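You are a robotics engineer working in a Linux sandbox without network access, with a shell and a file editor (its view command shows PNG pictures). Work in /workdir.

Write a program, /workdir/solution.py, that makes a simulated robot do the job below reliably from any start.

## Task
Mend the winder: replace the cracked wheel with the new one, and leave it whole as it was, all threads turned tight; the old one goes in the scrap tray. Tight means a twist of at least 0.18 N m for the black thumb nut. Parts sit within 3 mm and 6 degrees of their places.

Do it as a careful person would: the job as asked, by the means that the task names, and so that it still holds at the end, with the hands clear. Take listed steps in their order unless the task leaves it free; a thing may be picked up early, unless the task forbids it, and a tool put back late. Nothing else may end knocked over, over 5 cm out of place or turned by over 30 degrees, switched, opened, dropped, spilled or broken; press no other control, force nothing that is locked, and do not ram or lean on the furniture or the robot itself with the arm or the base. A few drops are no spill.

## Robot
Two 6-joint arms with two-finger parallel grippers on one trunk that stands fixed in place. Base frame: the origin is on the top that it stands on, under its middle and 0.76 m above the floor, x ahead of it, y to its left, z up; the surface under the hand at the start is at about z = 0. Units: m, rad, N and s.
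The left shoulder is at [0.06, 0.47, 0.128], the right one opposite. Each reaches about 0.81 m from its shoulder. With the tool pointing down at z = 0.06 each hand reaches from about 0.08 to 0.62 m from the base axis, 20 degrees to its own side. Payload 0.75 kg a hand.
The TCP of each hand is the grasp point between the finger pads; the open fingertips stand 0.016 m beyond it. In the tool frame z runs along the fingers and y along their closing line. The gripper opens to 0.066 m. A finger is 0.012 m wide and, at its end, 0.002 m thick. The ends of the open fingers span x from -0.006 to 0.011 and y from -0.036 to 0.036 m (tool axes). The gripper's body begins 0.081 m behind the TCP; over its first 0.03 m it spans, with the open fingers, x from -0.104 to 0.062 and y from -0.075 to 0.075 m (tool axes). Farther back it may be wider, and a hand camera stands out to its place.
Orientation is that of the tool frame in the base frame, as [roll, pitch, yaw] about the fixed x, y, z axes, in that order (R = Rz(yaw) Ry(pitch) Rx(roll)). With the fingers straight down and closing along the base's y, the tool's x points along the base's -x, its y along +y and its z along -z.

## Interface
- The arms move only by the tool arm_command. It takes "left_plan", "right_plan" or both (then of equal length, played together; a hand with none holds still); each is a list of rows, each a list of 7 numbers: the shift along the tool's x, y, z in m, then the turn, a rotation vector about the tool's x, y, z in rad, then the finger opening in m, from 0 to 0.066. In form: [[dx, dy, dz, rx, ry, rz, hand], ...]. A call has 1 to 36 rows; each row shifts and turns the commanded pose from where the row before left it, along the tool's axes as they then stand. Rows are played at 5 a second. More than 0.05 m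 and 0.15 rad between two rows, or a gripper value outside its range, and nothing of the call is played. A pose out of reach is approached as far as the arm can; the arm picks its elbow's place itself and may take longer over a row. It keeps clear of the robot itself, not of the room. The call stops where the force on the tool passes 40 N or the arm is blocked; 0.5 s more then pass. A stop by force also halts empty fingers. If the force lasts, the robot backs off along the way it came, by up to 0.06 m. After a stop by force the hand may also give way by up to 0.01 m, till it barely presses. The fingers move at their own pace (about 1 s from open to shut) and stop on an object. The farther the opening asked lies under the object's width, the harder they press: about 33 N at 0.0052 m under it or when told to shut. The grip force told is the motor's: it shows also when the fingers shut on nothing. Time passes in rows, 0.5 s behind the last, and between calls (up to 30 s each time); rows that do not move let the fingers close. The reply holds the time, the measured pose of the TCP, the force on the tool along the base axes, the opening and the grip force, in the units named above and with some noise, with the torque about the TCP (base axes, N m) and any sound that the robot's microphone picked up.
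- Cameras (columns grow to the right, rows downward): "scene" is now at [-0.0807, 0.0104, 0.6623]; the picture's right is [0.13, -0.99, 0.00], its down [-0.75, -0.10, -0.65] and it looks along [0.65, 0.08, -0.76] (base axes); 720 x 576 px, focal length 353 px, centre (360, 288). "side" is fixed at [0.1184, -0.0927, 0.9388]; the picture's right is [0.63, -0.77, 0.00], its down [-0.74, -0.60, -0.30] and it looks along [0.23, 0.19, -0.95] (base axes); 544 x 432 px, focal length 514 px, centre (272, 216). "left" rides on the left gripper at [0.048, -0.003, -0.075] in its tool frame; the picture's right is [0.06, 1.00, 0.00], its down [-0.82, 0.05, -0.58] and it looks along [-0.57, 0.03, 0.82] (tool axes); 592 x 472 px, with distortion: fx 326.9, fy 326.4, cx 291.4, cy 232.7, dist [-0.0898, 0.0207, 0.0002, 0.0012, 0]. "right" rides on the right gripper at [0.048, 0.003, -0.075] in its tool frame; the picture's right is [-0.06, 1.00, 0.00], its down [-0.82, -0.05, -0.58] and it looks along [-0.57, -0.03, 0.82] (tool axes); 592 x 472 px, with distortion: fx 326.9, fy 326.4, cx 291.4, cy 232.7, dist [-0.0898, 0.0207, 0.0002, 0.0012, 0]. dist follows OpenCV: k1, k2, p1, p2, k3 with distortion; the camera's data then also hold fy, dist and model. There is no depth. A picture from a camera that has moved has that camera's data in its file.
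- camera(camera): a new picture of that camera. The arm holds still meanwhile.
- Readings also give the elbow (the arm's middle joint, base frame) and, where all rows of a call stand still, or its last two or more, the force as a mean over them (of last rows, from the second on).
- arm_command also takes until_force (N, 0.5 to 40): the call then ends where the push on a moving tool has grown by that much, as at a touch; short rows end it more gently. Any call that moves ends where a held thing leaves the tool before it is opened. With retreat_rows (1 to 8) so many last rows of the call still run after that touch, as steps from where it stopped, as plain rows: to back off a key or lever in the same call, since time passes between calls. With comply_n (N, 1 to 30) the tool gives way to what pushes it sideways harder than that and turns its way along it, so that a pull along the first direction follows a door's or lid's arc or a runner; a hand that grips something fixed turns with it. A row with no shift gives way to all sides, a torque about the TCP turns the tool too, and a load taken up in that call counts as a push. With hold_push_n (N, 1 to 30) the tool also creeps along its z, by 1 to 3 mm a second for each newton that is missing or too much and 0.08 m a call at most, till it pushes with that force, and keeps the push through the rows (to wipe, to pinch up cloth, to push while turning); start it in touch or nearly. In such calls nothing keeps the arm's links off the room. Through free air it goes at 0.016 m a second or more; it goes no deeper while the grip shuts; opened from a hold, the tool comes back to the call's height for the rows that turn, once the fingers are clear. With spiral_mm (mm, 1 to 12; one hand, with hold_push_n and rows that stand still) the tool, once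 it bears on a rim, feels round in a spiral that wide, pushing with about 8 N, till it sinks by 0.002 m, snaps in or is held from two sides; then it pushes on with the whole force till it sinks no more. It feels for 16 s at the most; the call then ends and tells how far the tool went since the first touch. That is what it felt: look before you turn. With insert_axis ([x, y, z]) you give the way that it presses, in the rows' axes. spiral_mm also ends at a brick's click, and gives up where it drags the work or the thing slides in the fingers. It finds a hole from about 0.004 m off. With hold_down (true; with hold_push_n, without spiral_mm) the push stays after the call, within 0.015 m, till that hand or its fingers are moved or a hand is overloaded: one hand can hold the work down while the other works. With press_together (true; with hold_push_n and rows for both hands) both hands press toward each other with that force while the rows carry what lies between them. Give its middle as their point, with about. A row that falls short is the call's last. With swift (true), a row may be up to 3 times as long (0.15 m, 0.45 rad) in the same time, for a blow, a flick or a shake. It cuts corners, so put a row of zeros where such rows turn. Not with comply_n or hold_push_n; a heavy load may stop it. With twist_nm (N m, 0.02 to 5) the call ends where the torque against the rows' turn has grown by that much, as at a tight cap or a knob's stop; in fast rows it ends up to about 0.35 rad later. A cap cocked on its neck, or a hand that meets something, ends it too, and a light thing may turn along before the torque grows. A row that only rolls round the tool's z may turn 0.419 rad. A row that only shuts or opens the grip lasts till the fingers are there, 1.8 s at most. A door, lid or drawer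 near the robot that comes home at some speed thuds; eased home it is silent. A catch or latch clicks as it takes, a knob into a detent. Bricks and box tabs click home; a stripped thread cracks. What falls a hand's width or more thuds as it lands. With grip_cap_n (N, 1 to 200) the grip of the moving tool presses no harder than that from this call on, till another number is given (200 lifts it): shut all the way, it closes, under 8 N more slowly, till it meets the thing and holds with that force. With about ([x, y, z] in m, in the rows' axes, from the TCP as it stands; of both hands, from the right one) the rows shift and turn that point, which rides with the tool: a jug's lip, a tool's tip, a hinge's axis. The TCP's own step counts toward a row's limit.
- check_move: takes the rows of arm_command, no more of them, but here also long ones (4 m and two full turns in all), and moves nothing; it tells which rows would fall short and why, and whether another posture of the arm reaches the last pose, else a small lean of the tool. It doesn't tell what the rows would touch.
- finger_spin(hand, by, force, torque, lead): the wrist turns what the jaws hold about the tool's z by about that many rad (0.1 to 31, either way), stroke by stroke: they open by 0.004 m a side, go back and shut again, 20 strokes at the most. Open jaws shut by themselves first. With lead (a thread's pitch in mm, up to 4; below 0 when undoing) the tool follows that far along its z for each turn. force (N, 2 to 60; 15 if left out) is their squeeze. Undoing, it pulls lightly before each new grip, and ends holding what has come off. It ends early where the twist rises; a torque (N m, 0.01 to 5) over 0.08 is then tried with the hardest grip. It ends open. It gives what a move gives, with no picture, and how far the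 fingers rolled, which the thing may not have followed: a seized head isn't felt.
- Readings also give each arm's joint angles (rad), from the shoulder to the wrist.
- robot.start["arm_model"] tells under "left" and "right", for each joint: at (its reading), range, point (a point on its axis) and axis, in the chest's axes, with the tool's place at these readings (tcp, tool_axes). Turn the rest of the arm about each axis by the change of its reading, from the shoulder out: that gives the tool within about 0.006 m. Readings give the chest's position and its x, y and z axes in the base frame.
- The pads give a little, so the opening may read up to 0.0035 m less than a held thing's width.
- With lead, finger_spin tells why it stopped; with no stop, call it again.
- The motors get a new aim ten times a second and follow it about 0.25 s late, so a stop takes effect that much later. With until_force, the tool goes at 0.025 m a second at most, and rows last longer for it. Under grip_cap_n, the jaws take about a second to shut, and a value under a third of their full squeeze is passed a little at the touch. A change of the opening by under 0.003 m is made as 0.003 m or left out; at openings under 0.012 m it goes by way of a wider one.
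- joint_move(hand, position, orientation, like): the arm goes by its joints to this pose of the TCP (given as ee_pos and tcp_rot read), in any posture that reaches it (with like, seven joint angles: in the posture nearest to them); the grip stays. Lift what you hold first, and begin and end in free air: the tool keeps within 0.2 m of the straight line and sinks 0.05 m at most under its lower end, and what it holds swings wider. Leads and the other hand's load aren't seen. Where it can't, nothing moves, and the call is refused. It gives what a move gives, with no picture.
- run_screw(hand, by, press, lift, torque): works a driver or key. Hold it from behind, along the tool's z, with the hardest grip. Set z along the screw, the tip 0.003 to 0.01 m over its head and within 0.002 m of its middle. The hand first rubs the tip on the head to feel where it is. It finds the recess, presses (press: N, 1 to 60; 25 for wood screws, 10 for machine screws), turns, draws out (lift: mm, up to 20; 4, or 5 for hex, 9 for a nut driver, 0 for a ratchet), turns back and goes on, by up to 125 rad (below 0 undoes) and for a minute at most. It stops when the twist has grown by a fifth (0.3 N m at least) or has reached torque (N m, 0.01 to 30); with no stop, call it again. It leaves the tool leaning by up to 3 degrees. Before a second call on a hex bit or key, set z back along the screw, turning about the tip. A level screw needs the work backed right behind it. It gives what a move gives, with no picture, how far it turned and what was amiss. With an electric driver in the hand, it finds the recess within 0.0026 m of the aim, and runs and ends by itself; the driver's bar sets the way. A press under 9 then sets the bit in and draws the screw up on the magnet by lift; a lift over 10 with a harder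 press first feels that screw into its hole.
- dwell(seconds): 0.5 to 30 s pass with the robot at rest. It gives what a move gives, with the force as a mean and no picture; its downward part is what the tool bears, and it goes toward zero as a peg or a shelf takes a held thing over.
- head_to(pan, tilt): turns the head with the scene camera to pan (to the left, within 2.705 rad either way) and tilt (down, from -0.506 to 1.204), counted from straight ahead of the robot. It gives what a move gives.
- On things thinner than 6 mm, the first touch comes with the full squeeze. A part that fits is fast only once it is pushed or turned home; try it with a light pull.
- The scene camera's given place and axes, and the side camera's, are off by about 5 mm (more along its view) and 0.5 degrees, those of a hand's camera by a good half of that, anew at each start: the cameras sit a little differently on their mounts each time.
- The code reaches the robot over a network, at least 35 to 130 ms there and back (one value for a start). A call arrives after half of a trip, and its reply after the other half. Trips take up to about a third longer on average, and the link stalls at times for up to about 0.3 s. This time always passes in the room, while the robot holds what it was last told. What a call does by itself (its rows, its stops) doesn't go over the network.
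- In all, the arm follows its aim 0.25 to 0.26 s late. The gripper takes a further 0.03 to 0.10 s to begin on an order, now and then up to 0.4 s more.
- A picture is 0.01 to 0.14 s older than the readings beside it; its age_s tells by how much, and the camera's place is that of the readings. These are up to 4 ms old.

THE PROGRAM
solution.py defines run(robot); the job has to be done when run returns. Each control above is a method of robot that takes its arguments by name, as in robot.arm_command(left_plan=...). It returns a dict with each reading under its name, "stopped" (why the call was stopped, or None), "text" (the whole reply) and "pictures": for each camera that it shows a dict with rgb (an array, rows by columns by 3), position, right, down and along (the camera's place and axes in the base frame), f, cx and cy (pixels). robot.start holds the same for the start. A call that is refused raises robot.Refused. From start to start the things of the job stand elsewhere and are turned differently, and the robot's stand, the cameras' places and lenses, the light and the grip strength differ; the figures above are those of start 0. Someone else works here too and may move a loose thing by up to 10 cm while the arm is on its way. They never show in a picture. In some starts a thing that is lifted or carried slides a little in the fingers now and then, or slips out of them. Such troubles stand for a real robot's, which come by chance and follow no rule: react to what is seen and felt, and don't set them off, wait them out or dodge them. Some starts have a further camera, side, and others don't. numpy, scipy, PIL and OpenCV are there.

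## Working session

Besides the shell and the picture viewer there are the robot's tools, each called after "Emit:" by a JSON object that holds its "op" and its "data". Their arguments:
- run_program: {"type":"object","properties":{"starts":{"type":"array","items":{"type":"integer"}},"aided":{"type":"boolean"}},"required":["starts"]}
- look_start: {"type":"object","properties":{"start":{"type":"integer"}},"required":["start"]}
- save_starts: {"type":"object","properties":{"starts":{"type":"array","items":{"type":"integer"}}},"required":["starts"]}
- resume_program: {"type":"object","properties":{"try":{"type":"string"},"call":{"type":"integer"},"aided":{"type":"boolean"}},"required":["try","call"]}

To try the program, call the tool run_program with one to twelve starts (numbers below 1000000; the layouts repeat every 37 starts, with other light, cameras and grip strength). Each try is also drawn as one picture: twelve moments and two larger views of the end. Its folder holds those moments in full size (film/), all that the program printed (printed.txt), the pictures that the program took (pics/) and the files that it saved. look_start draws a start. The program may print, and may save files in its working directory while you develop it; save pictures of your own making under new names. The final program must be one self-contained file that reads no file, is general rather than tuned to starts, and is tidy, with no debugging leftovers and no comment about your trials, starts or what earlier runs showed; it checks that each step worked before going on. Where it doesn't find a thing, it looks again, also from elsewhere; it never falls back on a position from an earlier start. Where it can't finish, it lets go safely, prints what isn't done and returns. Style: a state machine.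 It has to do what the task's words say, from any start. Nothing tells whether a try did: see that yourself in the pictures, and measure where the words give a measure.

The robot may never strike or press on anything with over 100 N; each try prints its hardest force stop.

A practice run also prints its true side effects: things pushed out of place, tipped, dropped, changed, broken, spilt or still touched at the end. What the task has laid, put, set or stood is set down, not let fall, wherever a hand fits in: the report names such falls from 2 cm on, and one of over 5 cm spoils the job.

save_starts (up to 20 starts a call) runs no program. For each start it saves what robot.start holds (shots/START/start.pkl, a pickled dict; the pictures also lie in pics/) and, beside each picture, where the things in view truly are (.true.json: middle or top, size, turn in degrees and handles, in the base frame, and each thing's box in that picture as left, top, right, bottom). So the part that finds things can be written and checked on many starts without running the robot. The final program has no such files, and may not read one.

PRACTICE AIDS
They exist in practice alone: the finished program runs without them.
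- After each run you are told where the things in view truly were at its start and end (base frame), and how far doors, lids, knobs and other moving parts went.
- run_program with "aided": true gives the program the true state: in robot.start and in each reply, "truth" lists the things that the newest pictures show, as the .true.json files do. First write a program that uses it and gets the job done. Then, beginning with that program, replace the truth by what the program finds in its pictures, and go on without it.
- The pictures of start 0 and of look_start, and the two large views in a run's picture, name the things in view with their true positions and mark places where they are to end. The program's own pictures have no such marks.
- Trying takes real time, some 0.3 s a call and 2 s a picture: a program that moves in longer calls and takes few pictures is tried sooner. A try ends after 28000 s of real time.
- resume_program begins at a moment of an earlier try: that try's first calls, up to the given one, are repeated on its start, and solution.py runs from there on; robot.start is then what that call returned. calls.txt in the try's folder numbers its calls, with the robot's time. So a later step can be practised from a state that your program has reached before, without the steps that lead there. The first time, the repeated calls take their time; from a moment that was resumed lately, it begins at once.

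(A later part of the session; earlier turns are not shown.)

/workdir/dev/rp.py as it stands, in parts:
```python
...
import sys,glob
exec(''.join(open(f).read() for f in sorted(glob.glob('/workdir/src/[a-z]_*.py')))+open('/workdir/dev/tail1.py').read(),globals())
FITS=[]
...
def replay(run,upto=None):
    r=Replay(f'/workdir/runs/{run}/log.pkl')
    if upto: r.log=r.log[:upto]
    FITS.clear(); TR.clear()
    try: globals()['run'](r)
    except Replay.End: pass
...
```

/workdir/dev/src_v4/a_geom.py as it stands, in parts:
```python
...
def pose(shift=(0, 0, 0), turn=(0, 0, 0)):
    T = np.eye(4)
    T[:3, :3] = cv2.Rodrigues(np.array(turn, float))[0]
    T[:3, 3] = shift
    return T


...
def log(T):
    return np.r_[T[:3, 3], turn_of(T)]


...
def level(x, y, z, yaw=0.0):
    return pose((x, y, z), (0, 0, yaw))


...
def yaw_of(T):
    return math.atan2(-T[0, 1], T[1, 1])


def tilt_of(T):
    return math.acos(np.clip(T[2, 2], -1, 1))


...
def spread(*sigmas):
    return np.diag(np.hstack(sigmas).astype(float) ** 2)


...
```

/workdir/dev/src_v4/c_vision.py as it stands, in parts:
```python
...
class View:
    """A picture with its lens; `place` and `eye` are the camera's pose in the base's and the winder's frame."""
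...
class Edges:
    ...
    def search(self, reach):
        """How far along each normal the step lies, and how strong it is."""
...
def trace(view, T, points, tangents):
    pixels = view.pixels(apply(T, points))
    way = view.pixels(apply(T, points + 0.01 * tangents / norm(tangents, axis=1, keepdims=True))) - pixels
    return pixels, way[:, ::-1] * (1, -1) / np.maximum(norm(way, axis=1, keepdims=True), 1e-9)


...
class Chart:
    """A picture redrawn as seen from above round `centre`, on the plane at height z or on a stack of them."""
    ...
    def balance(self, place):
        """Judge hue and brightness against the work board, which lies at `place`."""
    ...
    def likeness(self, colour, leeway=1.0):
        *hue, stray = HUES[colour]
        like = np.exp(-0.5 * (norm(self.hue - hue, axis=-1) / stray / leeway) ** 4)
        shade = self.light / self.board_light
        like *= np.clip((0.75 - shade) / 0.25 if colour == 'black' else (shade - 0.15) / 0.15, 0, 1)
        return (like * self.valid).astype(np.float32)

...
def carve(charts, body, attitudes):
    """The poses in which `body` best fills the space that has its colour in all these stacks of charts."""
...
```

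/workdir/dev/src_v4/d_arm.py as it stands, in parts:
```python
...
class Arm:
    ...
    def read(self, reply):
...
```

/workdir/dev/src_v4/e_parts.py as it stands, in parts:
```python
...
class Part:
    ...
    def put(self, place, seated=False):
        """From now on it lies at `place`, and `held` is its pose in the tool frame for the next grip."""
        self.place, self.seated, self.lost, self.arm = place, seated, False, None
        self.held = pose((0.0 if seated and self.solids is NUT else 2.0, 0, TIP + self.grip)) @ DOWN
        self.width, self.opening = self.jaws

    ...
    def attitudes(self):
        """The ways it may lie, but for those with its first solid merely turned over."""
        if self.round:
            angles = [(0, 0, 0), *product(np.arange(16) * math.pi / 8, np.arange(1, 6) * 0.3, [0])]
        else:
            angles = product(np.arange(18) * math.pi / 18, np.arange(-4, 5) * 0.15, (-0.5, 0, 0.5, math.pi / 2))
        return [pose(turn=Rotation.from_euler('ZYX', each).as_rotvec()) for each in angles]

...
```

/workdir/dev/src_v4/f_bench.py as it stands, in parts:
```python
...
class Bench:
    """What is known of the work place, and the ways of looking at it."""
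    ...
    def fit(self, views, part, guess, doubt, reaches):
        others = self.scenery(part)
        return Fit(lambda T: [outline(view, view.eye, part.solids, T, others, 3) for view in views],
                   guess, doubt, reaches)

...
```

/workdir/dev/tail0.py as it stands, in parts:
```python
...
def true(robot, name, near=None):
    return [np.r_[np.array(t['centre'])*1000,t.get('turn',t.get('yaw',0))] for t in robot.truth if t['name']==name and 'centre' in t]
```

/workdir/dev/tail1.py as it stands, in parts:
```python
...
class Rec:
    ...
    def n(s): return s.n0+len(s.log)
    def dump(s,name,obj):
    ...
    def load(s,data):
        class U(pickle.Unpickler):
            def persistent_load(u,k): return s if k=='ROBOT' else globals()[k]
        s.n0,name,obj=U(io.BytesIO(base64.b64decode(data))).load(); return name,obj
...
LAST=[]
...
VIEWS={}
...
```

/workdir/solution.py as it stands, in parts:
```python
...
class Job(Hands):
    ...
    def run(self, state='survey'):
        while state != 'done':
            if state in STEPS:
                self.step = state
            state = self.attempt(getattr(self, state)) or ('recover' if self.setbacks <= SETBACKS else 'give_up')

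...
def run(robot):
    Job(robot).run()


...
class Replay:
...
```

View /workdir/dev/a.png

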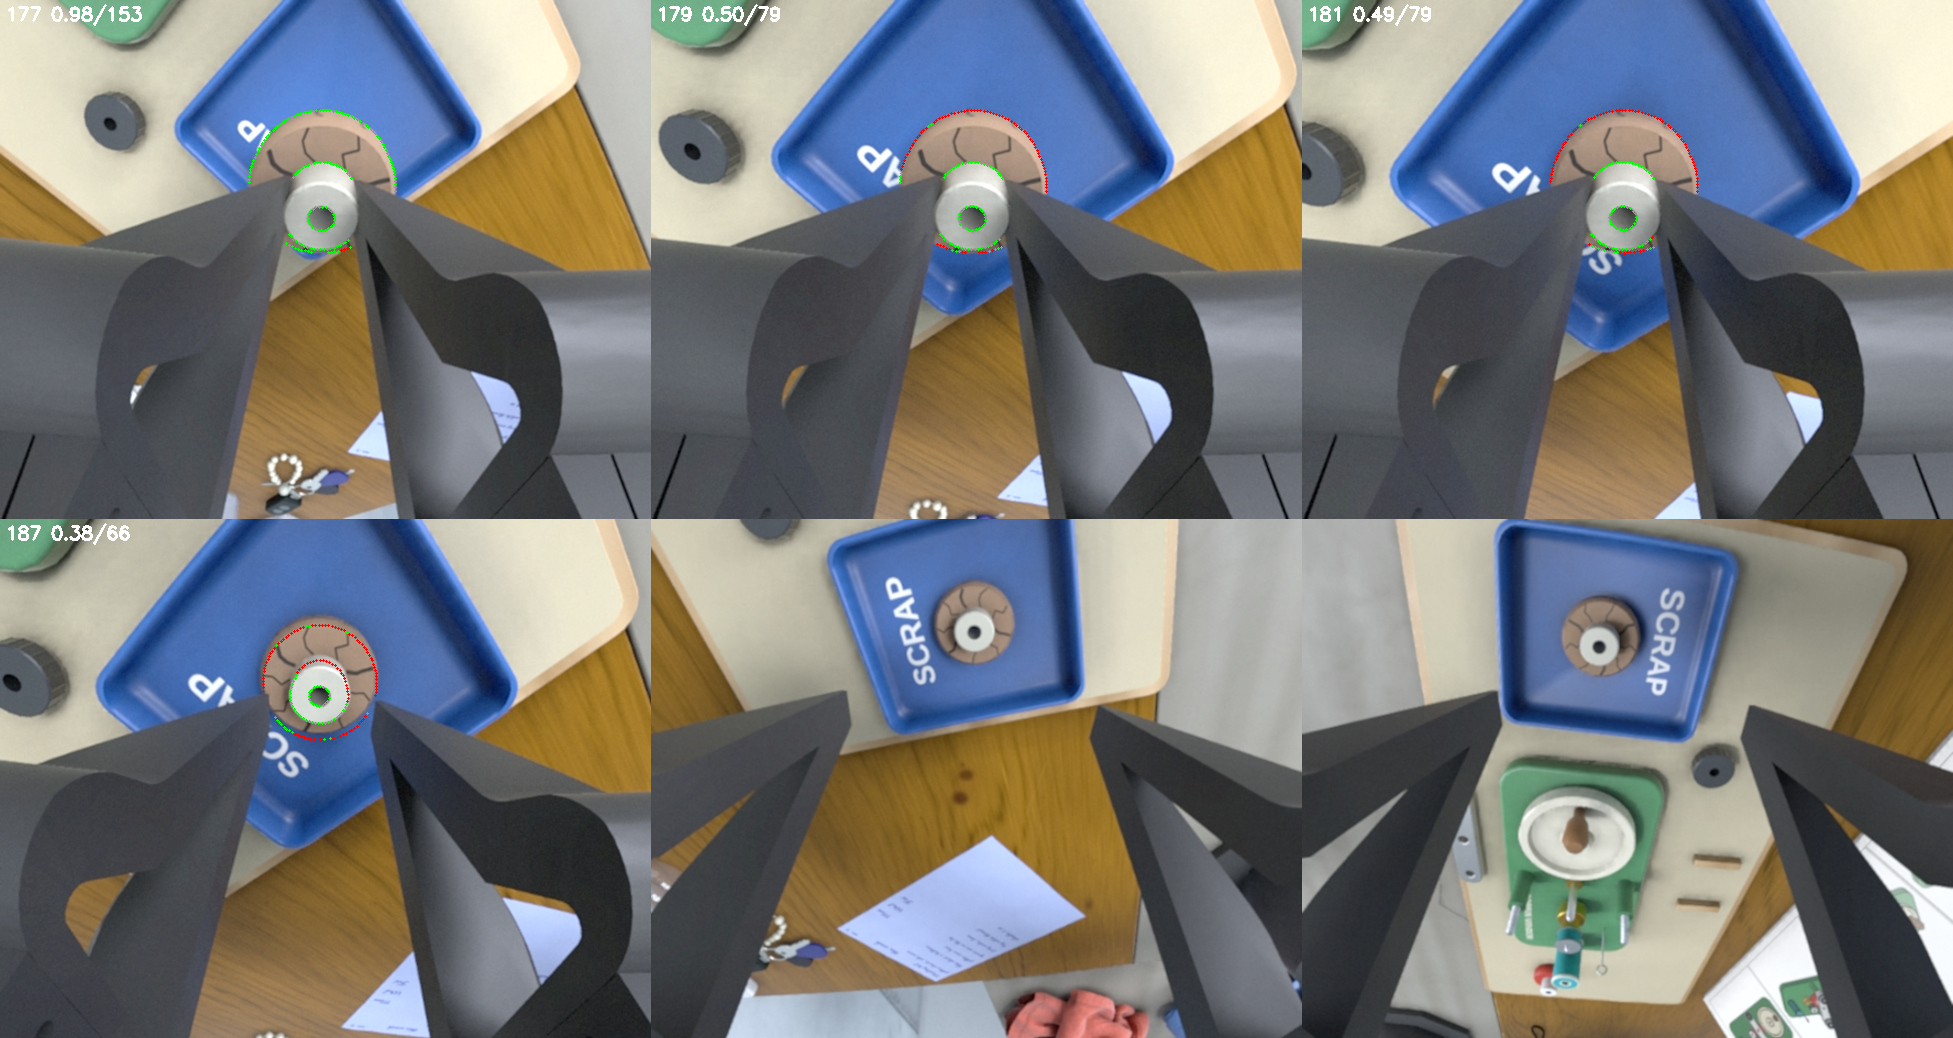

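```bash
cd /workdir; python3 - <<'E'
import re,glob,collections,numpy as np
d=collections.defaultdict(list)
for f in glob.glob('runs/02[0-3]*/trace.txt'):
    for l in open(f):
        m=re.search(r'sight: (.*?) (\d\.\d\d)/(\d+) \[\s*(\S+)\s+(\S+)\s+([^\]\s]+)\s*\]',l)
        if m and float(m[2])>.55: d[m[1]].append((float(m[2]),float(m[6])))
for k,v in d.items():
    v=np.array(v); w=v[v[:,1]<20]
    print(k,len(w),'share',np.percentile(w[:,0],[0,10,50,90]).round(2),'z',np.percentile(w[:,1],[0,10,50,90,100]).round(1))
E
python3 - <<'E'
import json
for x in json.load(open('/workdir/shots/0/pics/000_scene.true.json')) if False else []: pass
import glob
f=sorted(glob.glob('/workdir/shots/*/pics/*scene*.true.json'))[0]; print(f)
for x in json.load(open(f)): 
    if 'tray' in x['name']: print(x)
E
```

```text
far nut True 39 share [0.68 0.75 0.81 0.94] z [7.5 7.9 8.3 8.9 9.4]
near nut True 35 share [0.63 0.71 0.79 0.95] z [7.  7.5 8.  9.1 9.7]
bridge True 42 share [0.56 0.64 0.83 0.91] z [6.6 7.5 8.4 9.4 9.8]
scrap tray True 10 share [0.92 0.92 0.98 1.  ] z [6.5 7.  7.4 7.6 8. ]
cracked wheel True 10 share [0.94 0.94 0.98 1.  ] z [12.8 13.  13.7 14.  14.1]
new wheel True 30 share [0.84 0.86 0.9  0.98] z [ 7.4  8.4  9.   9.9 10.4]
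far nut 62 share [0.6  0.71 0.8  0.93] z [ 1.7  7.3  8.2  8.9 10.9]
near nut 43 share [0.69 0.71 0.78 0.92] z [6.8 7.6 8.5 8.8 9.1]
bridge 56 share [0.56 0.62 0.86 0.92] z [7.1 8.  9.  9.4 9.6]
scrap tray 30 share [0.88 0.89 0.9  0.91] z [5.2 6.3 7.5 8.1 8.2]
cracked wheel 8 share [0.93 0.94 0.96 0.98] z [12.1 13.  13.8 14.2 14.3]
new wheel 30 share [0.82 0.83 0.89 0.99] z [ 8.2  8.5  8.9  9.9 10.3]
/workdir/shots/0/pics/000_scene.true.jsonTraceback (most recent call last):
  File "<stdin>", line 6, in <module>
TypeError: string indices must be integers, not 'str'
```

```bash
cd /workdir/dev; cat > t26.py <<'E'
exec(open('rp.py').read())
exec(open('drop.py').read())
import pickle
CASES=[]
_loc=Bench.locate
def loc(self,views,part,centre):
    import copy as C
    r=_loc(self,views,part,centre)
    b=C.copy(self); b.robot=None; b.scene=None
    b.parts=[C.copy(p) for p in self.parts]; b.arms=[]; b.active=None; b.in_work=None; b.nuts=b.bridge=b.old=b.new=b.tray=None
    vs=[]
    for v in views:
        v=C.copy(v); v.rgb=v.rgb.astype(np.uint8); v.scenery=None; vs.append(v)
    truth=[x for n,k,rr in R.log[-8:] if isinstance(rr,dict) for x in rr.get('truth',[])]
    CASES.append(dict(call=R.n(),name=part.name,centre=centre,views=[v.__dict__ for v in vs],board=self.board,parts=[(p.name,p.pose() if p.place is not None else None,p.lost,p.seated) for p in self.parts],truth=truth,found=r))
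    FITS.clear(); LAST.clear(); VIEWS.clear()
    return r
Bench.locate=loc
replay('023_start41',610)
pickle.dump(CASES,open('cases41.pkl','wb'))
print([(c['call'],c['name']) for c in CASES])
E
timeout 560 python3 t26.py | tail -3; grep -B12 -A3 "held thing left" ../runs/018_start8/trace.txt ../runs/021_start8/trace.txt | cut -d/ -f3- | cut -c1-170
```

```text
Setback in tidy: no hand can take the bridge as it lies.
Setback in fit_wheel: dropped near nut.
[(222, 'far nut'), (241, 'far nut'), (273, 'far nut'), (290, 'far nut'), (321, 'far nut'), (353, 'far nut'), (395, 'far nut'), (438, 'far nut'), (480, 'new wheel'), (488, 'new wheel'), (496, 'new wheel'), (511, 'new wheel'), (556, 'bridge'), (607, 'near nut')]
018_start8/trace.txt- 198   400  sight: bridge True 0.82/164 [-88.   32.6   8.4]/1.57 from [-89.5  32.3   8.3]/1.57
018_start8/trace.txt- 201   404  look 0.74/39 jump [-0.2 -0.5 -0.2] tip [-88.3  32.8  27.9] yaw 1.57 tilt 0.1 gap 27.7
018_start8/trace.txt- 201   404  sight: bridge True 0.80/224 [-87.5  33.    7.7]/1.57 from [-88.   32.6   8.4]/1.57
018_start8/trace.txt- 202   406  line_up: 1 calls miss [-0.1  0.3] h 16.4
018_start8/trace.txt- 203   406  look 0.68/38 jump [-0.  -0.  -0.1] tip [-86.3  37.9  25.6] yaw 1.57 tilt 1.5 gap 27.7
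018_start8/trace.txt- 203   406  sight: bridge True 0.72/189 [-87.4  31.9   8.4]/1.57 from [-87.5  33.    7.7]/1.57
018_start8/trace.txt- 204   408  sink: to 9.9 at [-86.4  34.7   9.7]
018_start8/trace.txt- 205   409 close: tip [-86.7  35.   10.1] yaw 1.57 tilt 0.2 gap 19.4 roll -0.26 M -0.01
018_start8/trace.txt- 205   409 carry_off right bridge
018_start8/trace.txt- 207   414  look 0.78/201 0.77/199 0.88/113 jump [ 0.5 -0.1 -0.3] tip [-85.6  35.8  86.9] yaw 1.57 tilt 0.4 gap 19.4 held [ 0.5 -0.   0.1] [-0.1 -0.3
018_start8/trace.txt- 207   414 slide_home bridge
018_start8/trace.txt- 207   414  slip_on bridge
018_start8/trace.txt: 208   417   !! arm_command stopped in row 9 (right hand): the held thing left the tool; the commanded pose is now the measured one ['stopped in row 
018_start8/trace.txt: 208   417   TROUBLE in slip_on the right arm was stopped: stopped in row 9 (right hand): the held thing left the tool; the commanded pose is now the
018_start8/trace.txt- 208   417 ===== recover
018_start8/trace.txt- 209   418 ===== survey
018_start8/trace.txt- 209   418 rest right
--
021_start8/trace.txt- 149   300  look 0.91/341 jump [ 0.4 -0.4 -0.3] tip [ 4.5 -1.2 90.2] yaw 0.00 tilt 0.5 gap 27.7
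021_start8/trace.txt- 151   302  look 0.83/314 jump [-0.2 -0.1 -0.4] tip [ 1.7  0.9 70.4] yaw -0.00 tilt 0.1 gap 27.7
021_start8/trace.txt- 154   308  line_up: 3 calls miss [-0.6 -0.2] h 14.2
021_start8/trace.txt- 155   308  look 0.86/318 jump [ 0.   0.1 -0.1] tip [ 3.6 -1.3 67.7] yaw 0.00 tilt 1.4 gap 27.7
021_start8/trace.txt- 156   310  sink: to 53.5 at [ 2.5  0.5 55.7]
021_start8/trace.txt- 157   312  sink: to 52.2 at [ 2.4  1.1 51.1]
021_start8/trace.txt- 158   313  sink: to 53.6 at [ 2.6  0.9 50.4]
021_start8/trace.txt- 159   314 close: tip [ 2.6  0.6 50.7] yaw 0.00 tilt 0.3 gap 19.4 roll -1.03 M 0.01
021_start8/trace.txt- 159   314 carry_off left bridge
021_start8/trace.txt- 161   317  look 0.83/225 0.85/230 0.87/316 jump [ 0.1 -0.2 -0.3] tip [ 2.5  0.9 84.1] yaw 0.00 tilt 0.7 gap 19.4 held [ 0.9 -0.  -3.7] [0.3 0.4 0.1]
021_start8/trace.txt- 161   317 free_places: 6 [-88.  30.   9.]/-1.57
021_start8/trace.txt- 162   322 set_down bridge [-88.  30.   9.]/-1.57
021_start8/trace.txt: 163   324  !! arm_command stopped in row 7 (left hand): the held thing left the tool; the commanded pose is now the measured one ['stopped in row 7 
021_start8/trace.txt: 163   324  TROUBLE in set_down the left arm was stopped: stopped in row 7 (left hand): the held thing left the tool; the commanded pose is now the m
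021_start8/trace.txt- 163   324 ===== recover
021_start8/trace.txt- 164   326 ===== survey
021_start8/trace.txt- 164   326 rest left
```

```bash
cd /workdir/dev; cat > lc.py <<'E'
"""offline locate cases"""
import pickle,glob
exec(''.join(open(f).read() for f in sorted(glob.glob('/workdir/src/[a-z]_*.py'))),globals())
np.set_printoptions(precision=1, suppress=True, linewidth=200)
def show(x): return 'None' if x is None else f'{x[:3,3]}/{yaw_of(x):.2f}/t{math.degrees(tilt_of(x)):.0f}'
def bench(c):
    class Rb: start=None
    A=globals()['Arm']; globals()['Arm']=lambda *a:None
    b=Bench(None); globals()['Arm']=A; b.board=c['board']
    for p,(n,pl,lost,seated) in zip(b.parts,c['parts']):
        p.put(pl,seated); p.lost=lost
    vs=[]
    for d in c['views']:
        v=View.__new__(View); v.__dict__.update(d); v.rgb=v.rgb.astype(np.float32); vs.append(v)
    return b,vs,next(p for p in b.parts if p.name==c['name'])
def truth(c):
    w=[x for x in c['truth'] if 'spindle' in x['name']]
    key=c['name'] if 'wheel' in c['name'] else c['name'].split()[-1]
    t={x['name']:x for x in c['truth'] if key in x['name']}
    if not w: return [(n,x['centre'],x.get('tilt')) for n,x in t.items()]
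    o=np.array(w[0]['centre'])*1000-(0,-33,46)
    return [(np.array(x['centre'])*1000-o,x.get('tilt')) for x in t.values()]
def bright(v): return np.clip(255*(v.rgb/np.percentile(v.rgb,99.5))**0.7,0,255).astype(np.uint8)[:,:,::-1].copy()
def sheet(ims,cols,out='/workdir/dev/a.png'):
    ims=list(ims)
    while len(ims)%cols: ims.append(ims[0]*0)
    cv2.imwrite(out,np.vstack([np.hstack(ims[i:i+cols]) for i in range(0,len(ims),cols)]))
E
cat > t27.py <<'E'
exec(open('lc.py').read())
C={c['call']:c for c in pickle.load(open('cases41.pkl','rb'))}
ims=[]
for k in (488,607):
    b,vs,p=bench(C[k]); print(k,truth(C[k]))
    ims+=[cv2.resize(bright(v),None,fx=.8,fy=.8,interpolation=cv2.INTER_AREA) for v in vs]
sheet(ims,4)
E
python3 t27.py
```

```text
488 [(array([-100.,  -81.,   22.]), 0)]
607 [(array([ 56., 122.,  16.]), 180)]
```

View /workdir/dev/a.png

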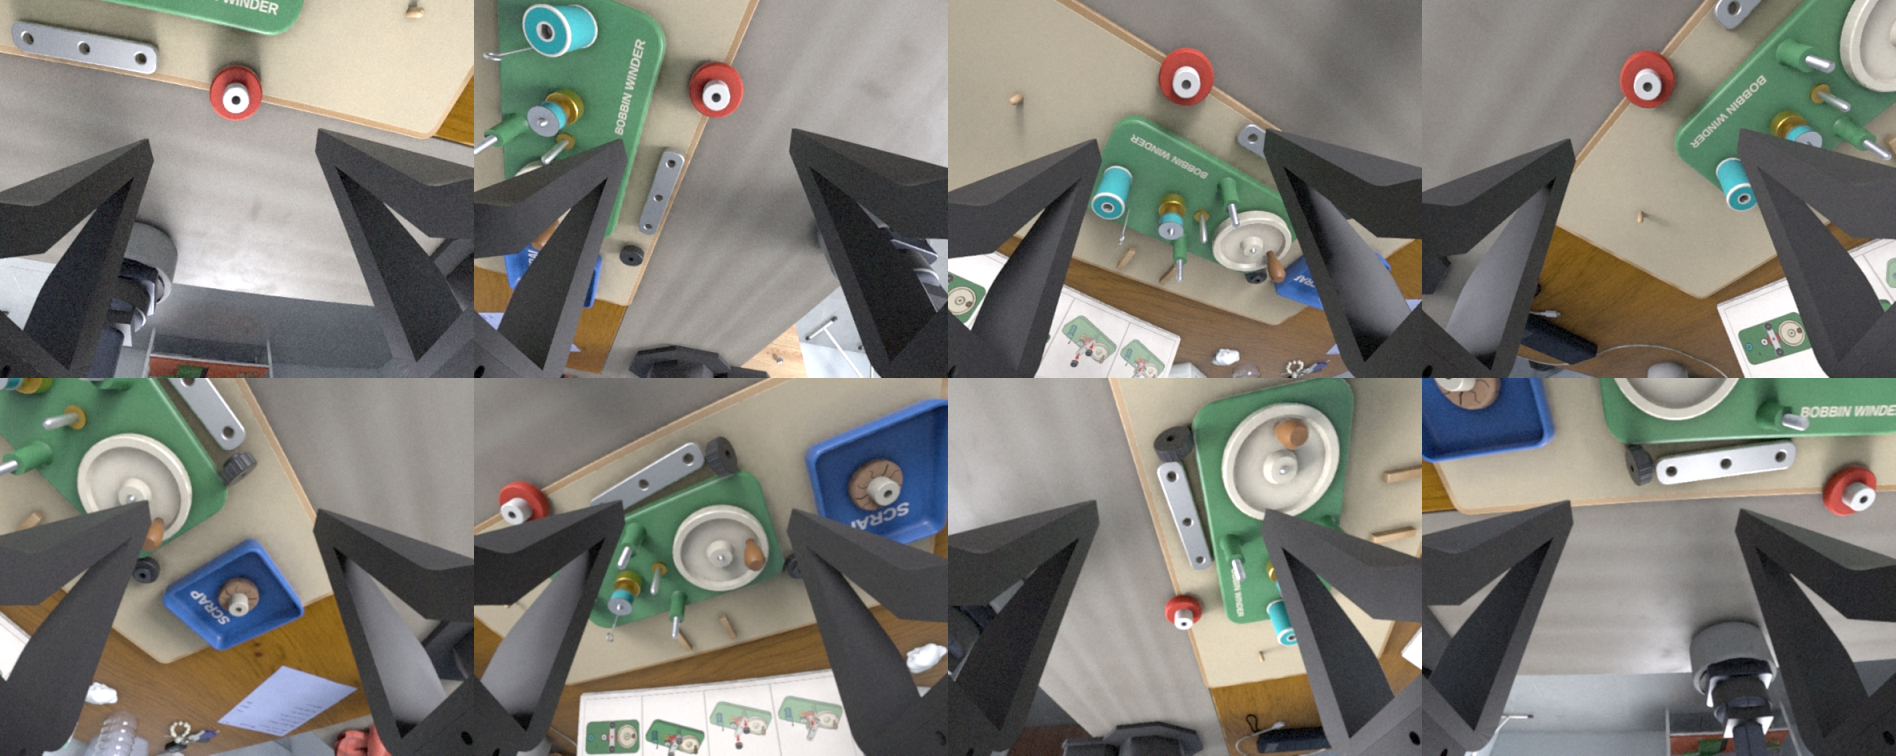

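```bash
cd /workdir/dev; cat > t27.py <<'E'
exec(open('lc.py').read())
C={c['call']:c for c in pickle.load(open('cases41.pkl','rb'))}
c=C[607]; b,vs,p=bench(c); ims=[];r2=[]
for v in vs:
    ch=Chart(v,v.eye,c['centre'],124,np.arange(0,100,2.)).balance(b.board)
    L=ch.likeness('black'); print(ch.board_light, ch.light[11,60:64,67:70].round(), ch.hue[11,61,68].round(2))
    ims.append(cv2.resize(np.dstack([L[11]*255]*3).astype(np.uint8),None,fx=3,fy=3,interpolation=0))
    r2.append(cv2.resize(np.dstack([np.clip(ch.light[11]/ch.board_light*200*ch.valid[11],0,255)]*3).astype(np.uint8),None,fx=3,fy=3,interpolation=0))
sheet(ims+r2,4)
E
python3 t27.py
```

```text
85.2841 [[58. 58. 51.]
 [29. 30. 32.]
 [36. 35. 36.]
 [30. 28. 27.]] [-0.1  0.1]
89.61776 [[33. 27. 26.]
 [31. 27. 28.]
 [28. 27. 29.]
 [30. 26. 27.]] [-0.  -0.1]
89.73401 [[24. 25. 25.]
 [25. 24. 25.]
 [21. 23. 24.]
 [23. 26. 25.]] [-0.  -0.1]
91.22976 [[25. 24. 30.]
 [22. 23. 25.]
 [24. 26. 22.]
 [25. 26. 23.]] [-0.1  0. ]
```

View /workdir/dev/a.png

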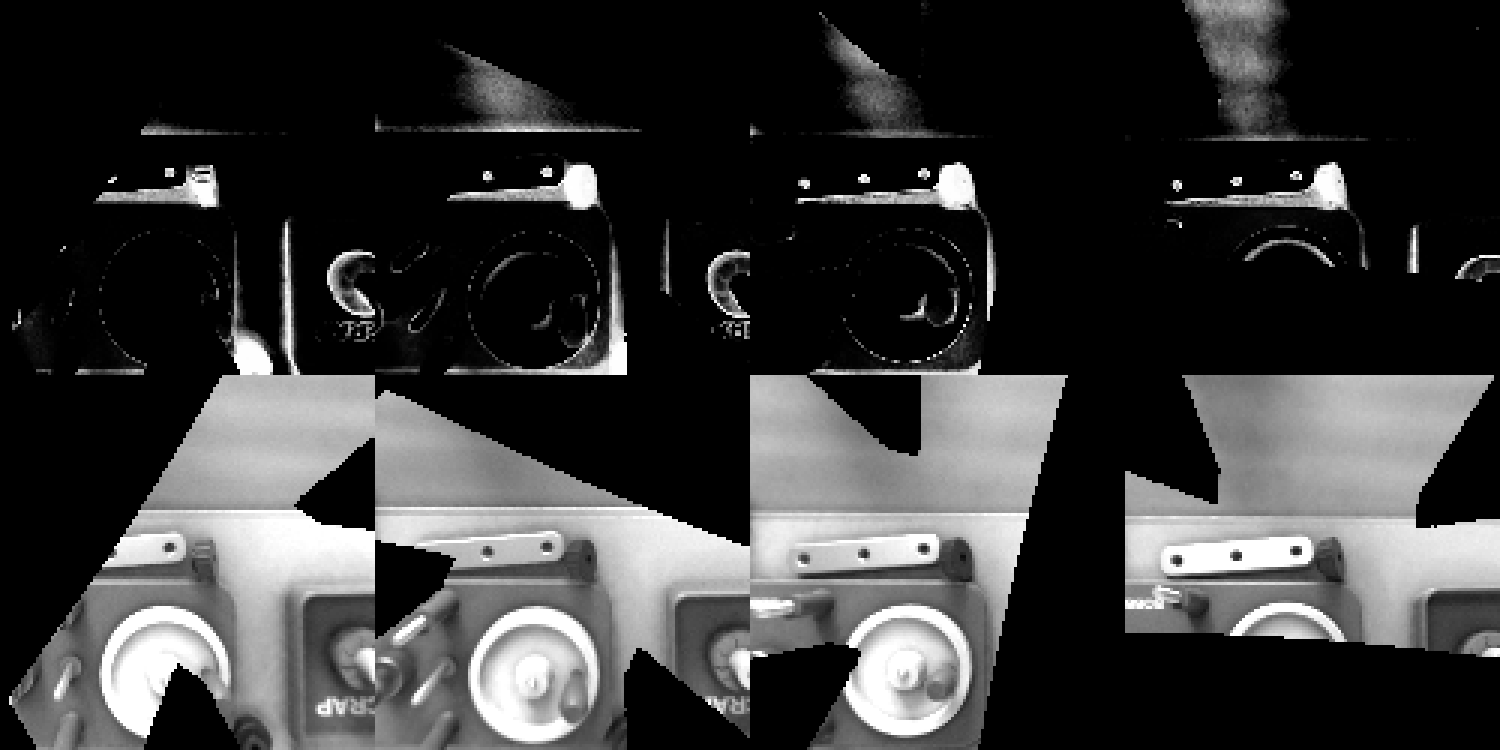

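```bash
cd /workdir/dev; cat > t27.py <<'E'
exec(open('lc.py').read())
import time
C={c['call']:c for c in pickle.load(open('cases41.pkl','rb'))}
for k,g in ((607,level(-71,95,22)@pose(turn=(1.4,0,0))),(488,level(-100,-81,9))):
    c=C[k]; b,vs,p=bench(c)
    charts=[Chart(v,v.eye,c['centre'],124,np.arange(0,100,2.)).balance(b.board) for v in vs]
    t=time.time(); G=carve(charts,p.solids[0],p.attitudes()); print('carve',time.time()-t)
    for T in G+[g]:
        t=time.time()
        doubt = spread([3] * 3, [0.2, 0.2, 0.001])
        place = b.fit(vs, p, T, doubt, (10, 6, 4, 2.5, 2.5)).pose
        fits = [b.fit([view], p, place, spread([1] * 3, [0.005] * 3), (4, 2.5)) for view in vs]
        print(show(T),'->',show(place),[(f.count,f.total) for f in fits],round(time.time()-t,2))
E
python3 t27.py
```

```text
carve 0.33050990104675293
[ 43.9 124.2  27.3]/-1.57/t86 -> [ 42.7 125.   26.7]/-1.60/t82 [(10, 18), (6, 13), (0, 0), (0, 0)] 0.11
[ 39.9 103.9  33.3]/1.57/t86 -> [ 39.2 105.8  33.1]/1.61/t92 [(8, 17), (6, 22), (1, 13), (0, 0)] 0.13
[ 47.4 106.6  27.3]/1.96/t86 -> [ 47.8 109.1  26.4]/1.92/t96 [(9, 11), (7, 15), (0, 0), (0, 0)] 0.11
[-62.6  80.6  13.3]/1.96/t86 -> [-66.3  80.4  20.5]/1.97/t87 [(19, 47), (24, 47), (23, 46), (22, 46)] 0.17
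[-73.6  97.5  11.3]/-1.18/t86 -> [-73.5  96.8  16.8]/-1.21/t75 [(17, 43), (14, 45), (17, 49), (30, 41)] 0.17
[-62.4  85.4   0.4]/2.36/t34 -> [-62.5  84.2   2.6]/2.41/t26 [(13, 31), (12, 32), (13, 32), (14, 28)] 0.17
[ 33.9 122.2  39.3]/-1.57/t86 -> [ 33.8 123.7  37. ]/-1.63/t90 [(15, 28), (13, 20), (0, 0), (0, 0)] 0.12
[ 33.9 101.9  41.3]/1.57/t86 -> [ 34.1 104.   41.5]/1.43/t87 [(12, 24), (12, 25), (4, 19), (0, 0)] 0.13
[ 33.9 102.5  38.7]/1.57/t69 -> [ 35.5 104.   39.8]/1.53/t76 [(10, 18), (14, 26), (3, 28), (0, 0)] 0.13
[-71.  95.  22.]/-0.00/t80 -> [-70.7  96.4  22.8]/-0.02/t84 [(33, 51), (15, 48), (26, 51), (24, 45)] 0.17
carve 0.3040506839752197
[-102.   -86.5   17.6]/-1.57/t86 -> [-104.   -83.8   11.1]/-1.56/t103 [(14, 53), (9, 63), (13, 69), (14, 56)] 0.19
[-101.9  -86.9   19.6]/-1.96/t86 -> [-101.3  -84.6   15.7]/-2.02/t93 [(19, 66), (18, 71), (8, 76), (16, 73)] 0.2
[-104.   -97.5   19.6]/1.57/t86 -> [-106.6  -96.9   16.3]/1.57/t95 [(21, 65), (14, 76), (13, 81), (17, 72)] 0.2
[-105.9  -75.1   19.6]/1.96/t86 -> [-106.   -77.9   15.4]/1.85/t102 [(16, 69), (10, 60), (22, 77), (14, 82)] 0.22
[-119.5  -76.    19.6]/-0.00/t86 -> [-117.8  -76.1   13.3]/0.11/t86 [(12, 75), (21, 66), (8, 72), (15, 87)] 0.19
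[-102.   -73.5   17.6]/1.57/t86 -> [-101.7  -79.1   12.6]/1.48/t118 [(17, 53), (26, 51), (21, 57), (14, 67)] 0.19
[-80.9 -82.1  19.6]/2.75/t86 -> [-82.7 -81.2  15.7]/2.81/t94 [(13, 62), (19, 62), (25, 67), (19, 69)] 0.21
[-82.5 -76.   17.6]/3.14/t86 -> [-86.3 -77.9  15.9]/3.11/t83 [(11, 63), (22, 73), (22, 82), (23, 76)] 0.22
[-93.1 -78.1  17.6]/0.39/t86 -> [-96.6 -81.1  12.9]/0.57/t107 [(18, 65), (25, 58), (20, 57), (14, 59)] 0.22
[-100.  -81.    9.]/-0.00/t0 -> [-100.6  -80.    10.7]/0.00/t1 [(118, 121), (120, 124), (127, 127), (124, 127)] 0.24
```

```bash
cd /workdir/dev; cat > mkcases.py <<'E'
"""mkcases.py RUN [upto]: saves the locate cases of a run, replayed with the run's own solution"""
import sys,pickle
name=sys.argv[1]
exec(open(f'/workdir/runs/{name}/solution.py').read())
CASES=[]
_loc=Bench.locate
def loc(self,views,part,centre):
    import copy as C
    r=_loc(self,views,part,centre)
    vs=[]
    for v in views:
        v=C.copy(v); v.rgb=v.rgb.astype(np.uint8); v.scenery=None; vs.append(v)
    truth=[x for n,k,rr in R.log[-8:] if isinstance(rr,dict) for x in rr.get('truth',[])]
    CASES.append(dict(run=name,call=R.n(),name=part.name,centre=centre,views=[v.__dict__ for v in vs],board=self.board,parts=[(p.name,p.pose() if p.place is not None else None,p.lost,p.seated) for p in self.parts],truth=truth,found=r))
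    LAST.clear(); VIEWS.clear(); R.log[:-8]=[(None,None,None)]*max(len(R.log)-8,0)
    return r
Bench.locate=loc
r=Replay(f'/workdir/runs/{name}/log.pkl')
if len(sys.argv)>2: r.log=r.log[:int(sys.argv[2])]
try: run(r)
except Replay.End: pass
pickle.dump(CASES,open(f'/workdir/dev/cases/{name}.pkl','wb'))
print([(c['call'],c['name']) for c in CASES])
E
mkdir -p cases; rm cases41.pkl; grep -c locate ../runs/02[12]*/trace.txt; (python3 mkcases.py 023_start41 | tail -1) & (python3 mkcases.py 023_start40 364| tail -1; python3 mkcases.py 021_start8 200 | tail -1); wait
```

```text
../runs/021_start26/trace.txt:0
../runs/021_start28/trace.txt:0
../runs/021_start32/trace.txt:0
../runs/021_start33/trace.txt:0
../runs/021_start8/trace.txt:1
../runs/022_start40/trace.txt:1
../runs/022_start41/trace.txt:1
[(205, 'cracked wheel'), (213, 'cracked wheel'), (228, 'cracked wheel'), (254, 'cracked wheel'), (262, 'cracked wheel'), (277, 'cracked wheel'), (286, 'cracked wheel'), (312, 'cracked wheel'), (320, 'cracked wheel'), (335, 'cracked wheel'), (362, 'new wheel')]
[(182, 'bridge')]
[(222, 'far nut'), (241, 'far nut'), (273, 'far nut'), (290, 'far nut'), (321, 'far nut'), (353, 'far nut'), (395, 'far nut'), (438, 'far nut'), (480, 'new wheel'), (488, 'new wheel'), (496, 'new wheel'), (511, 'new wheel'), (556, 'bridge'), (607, 'near nut'), (622, 'near nut'), (630, 'near nut'), (638, 'near nut'), (647, 'near nut')]
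```

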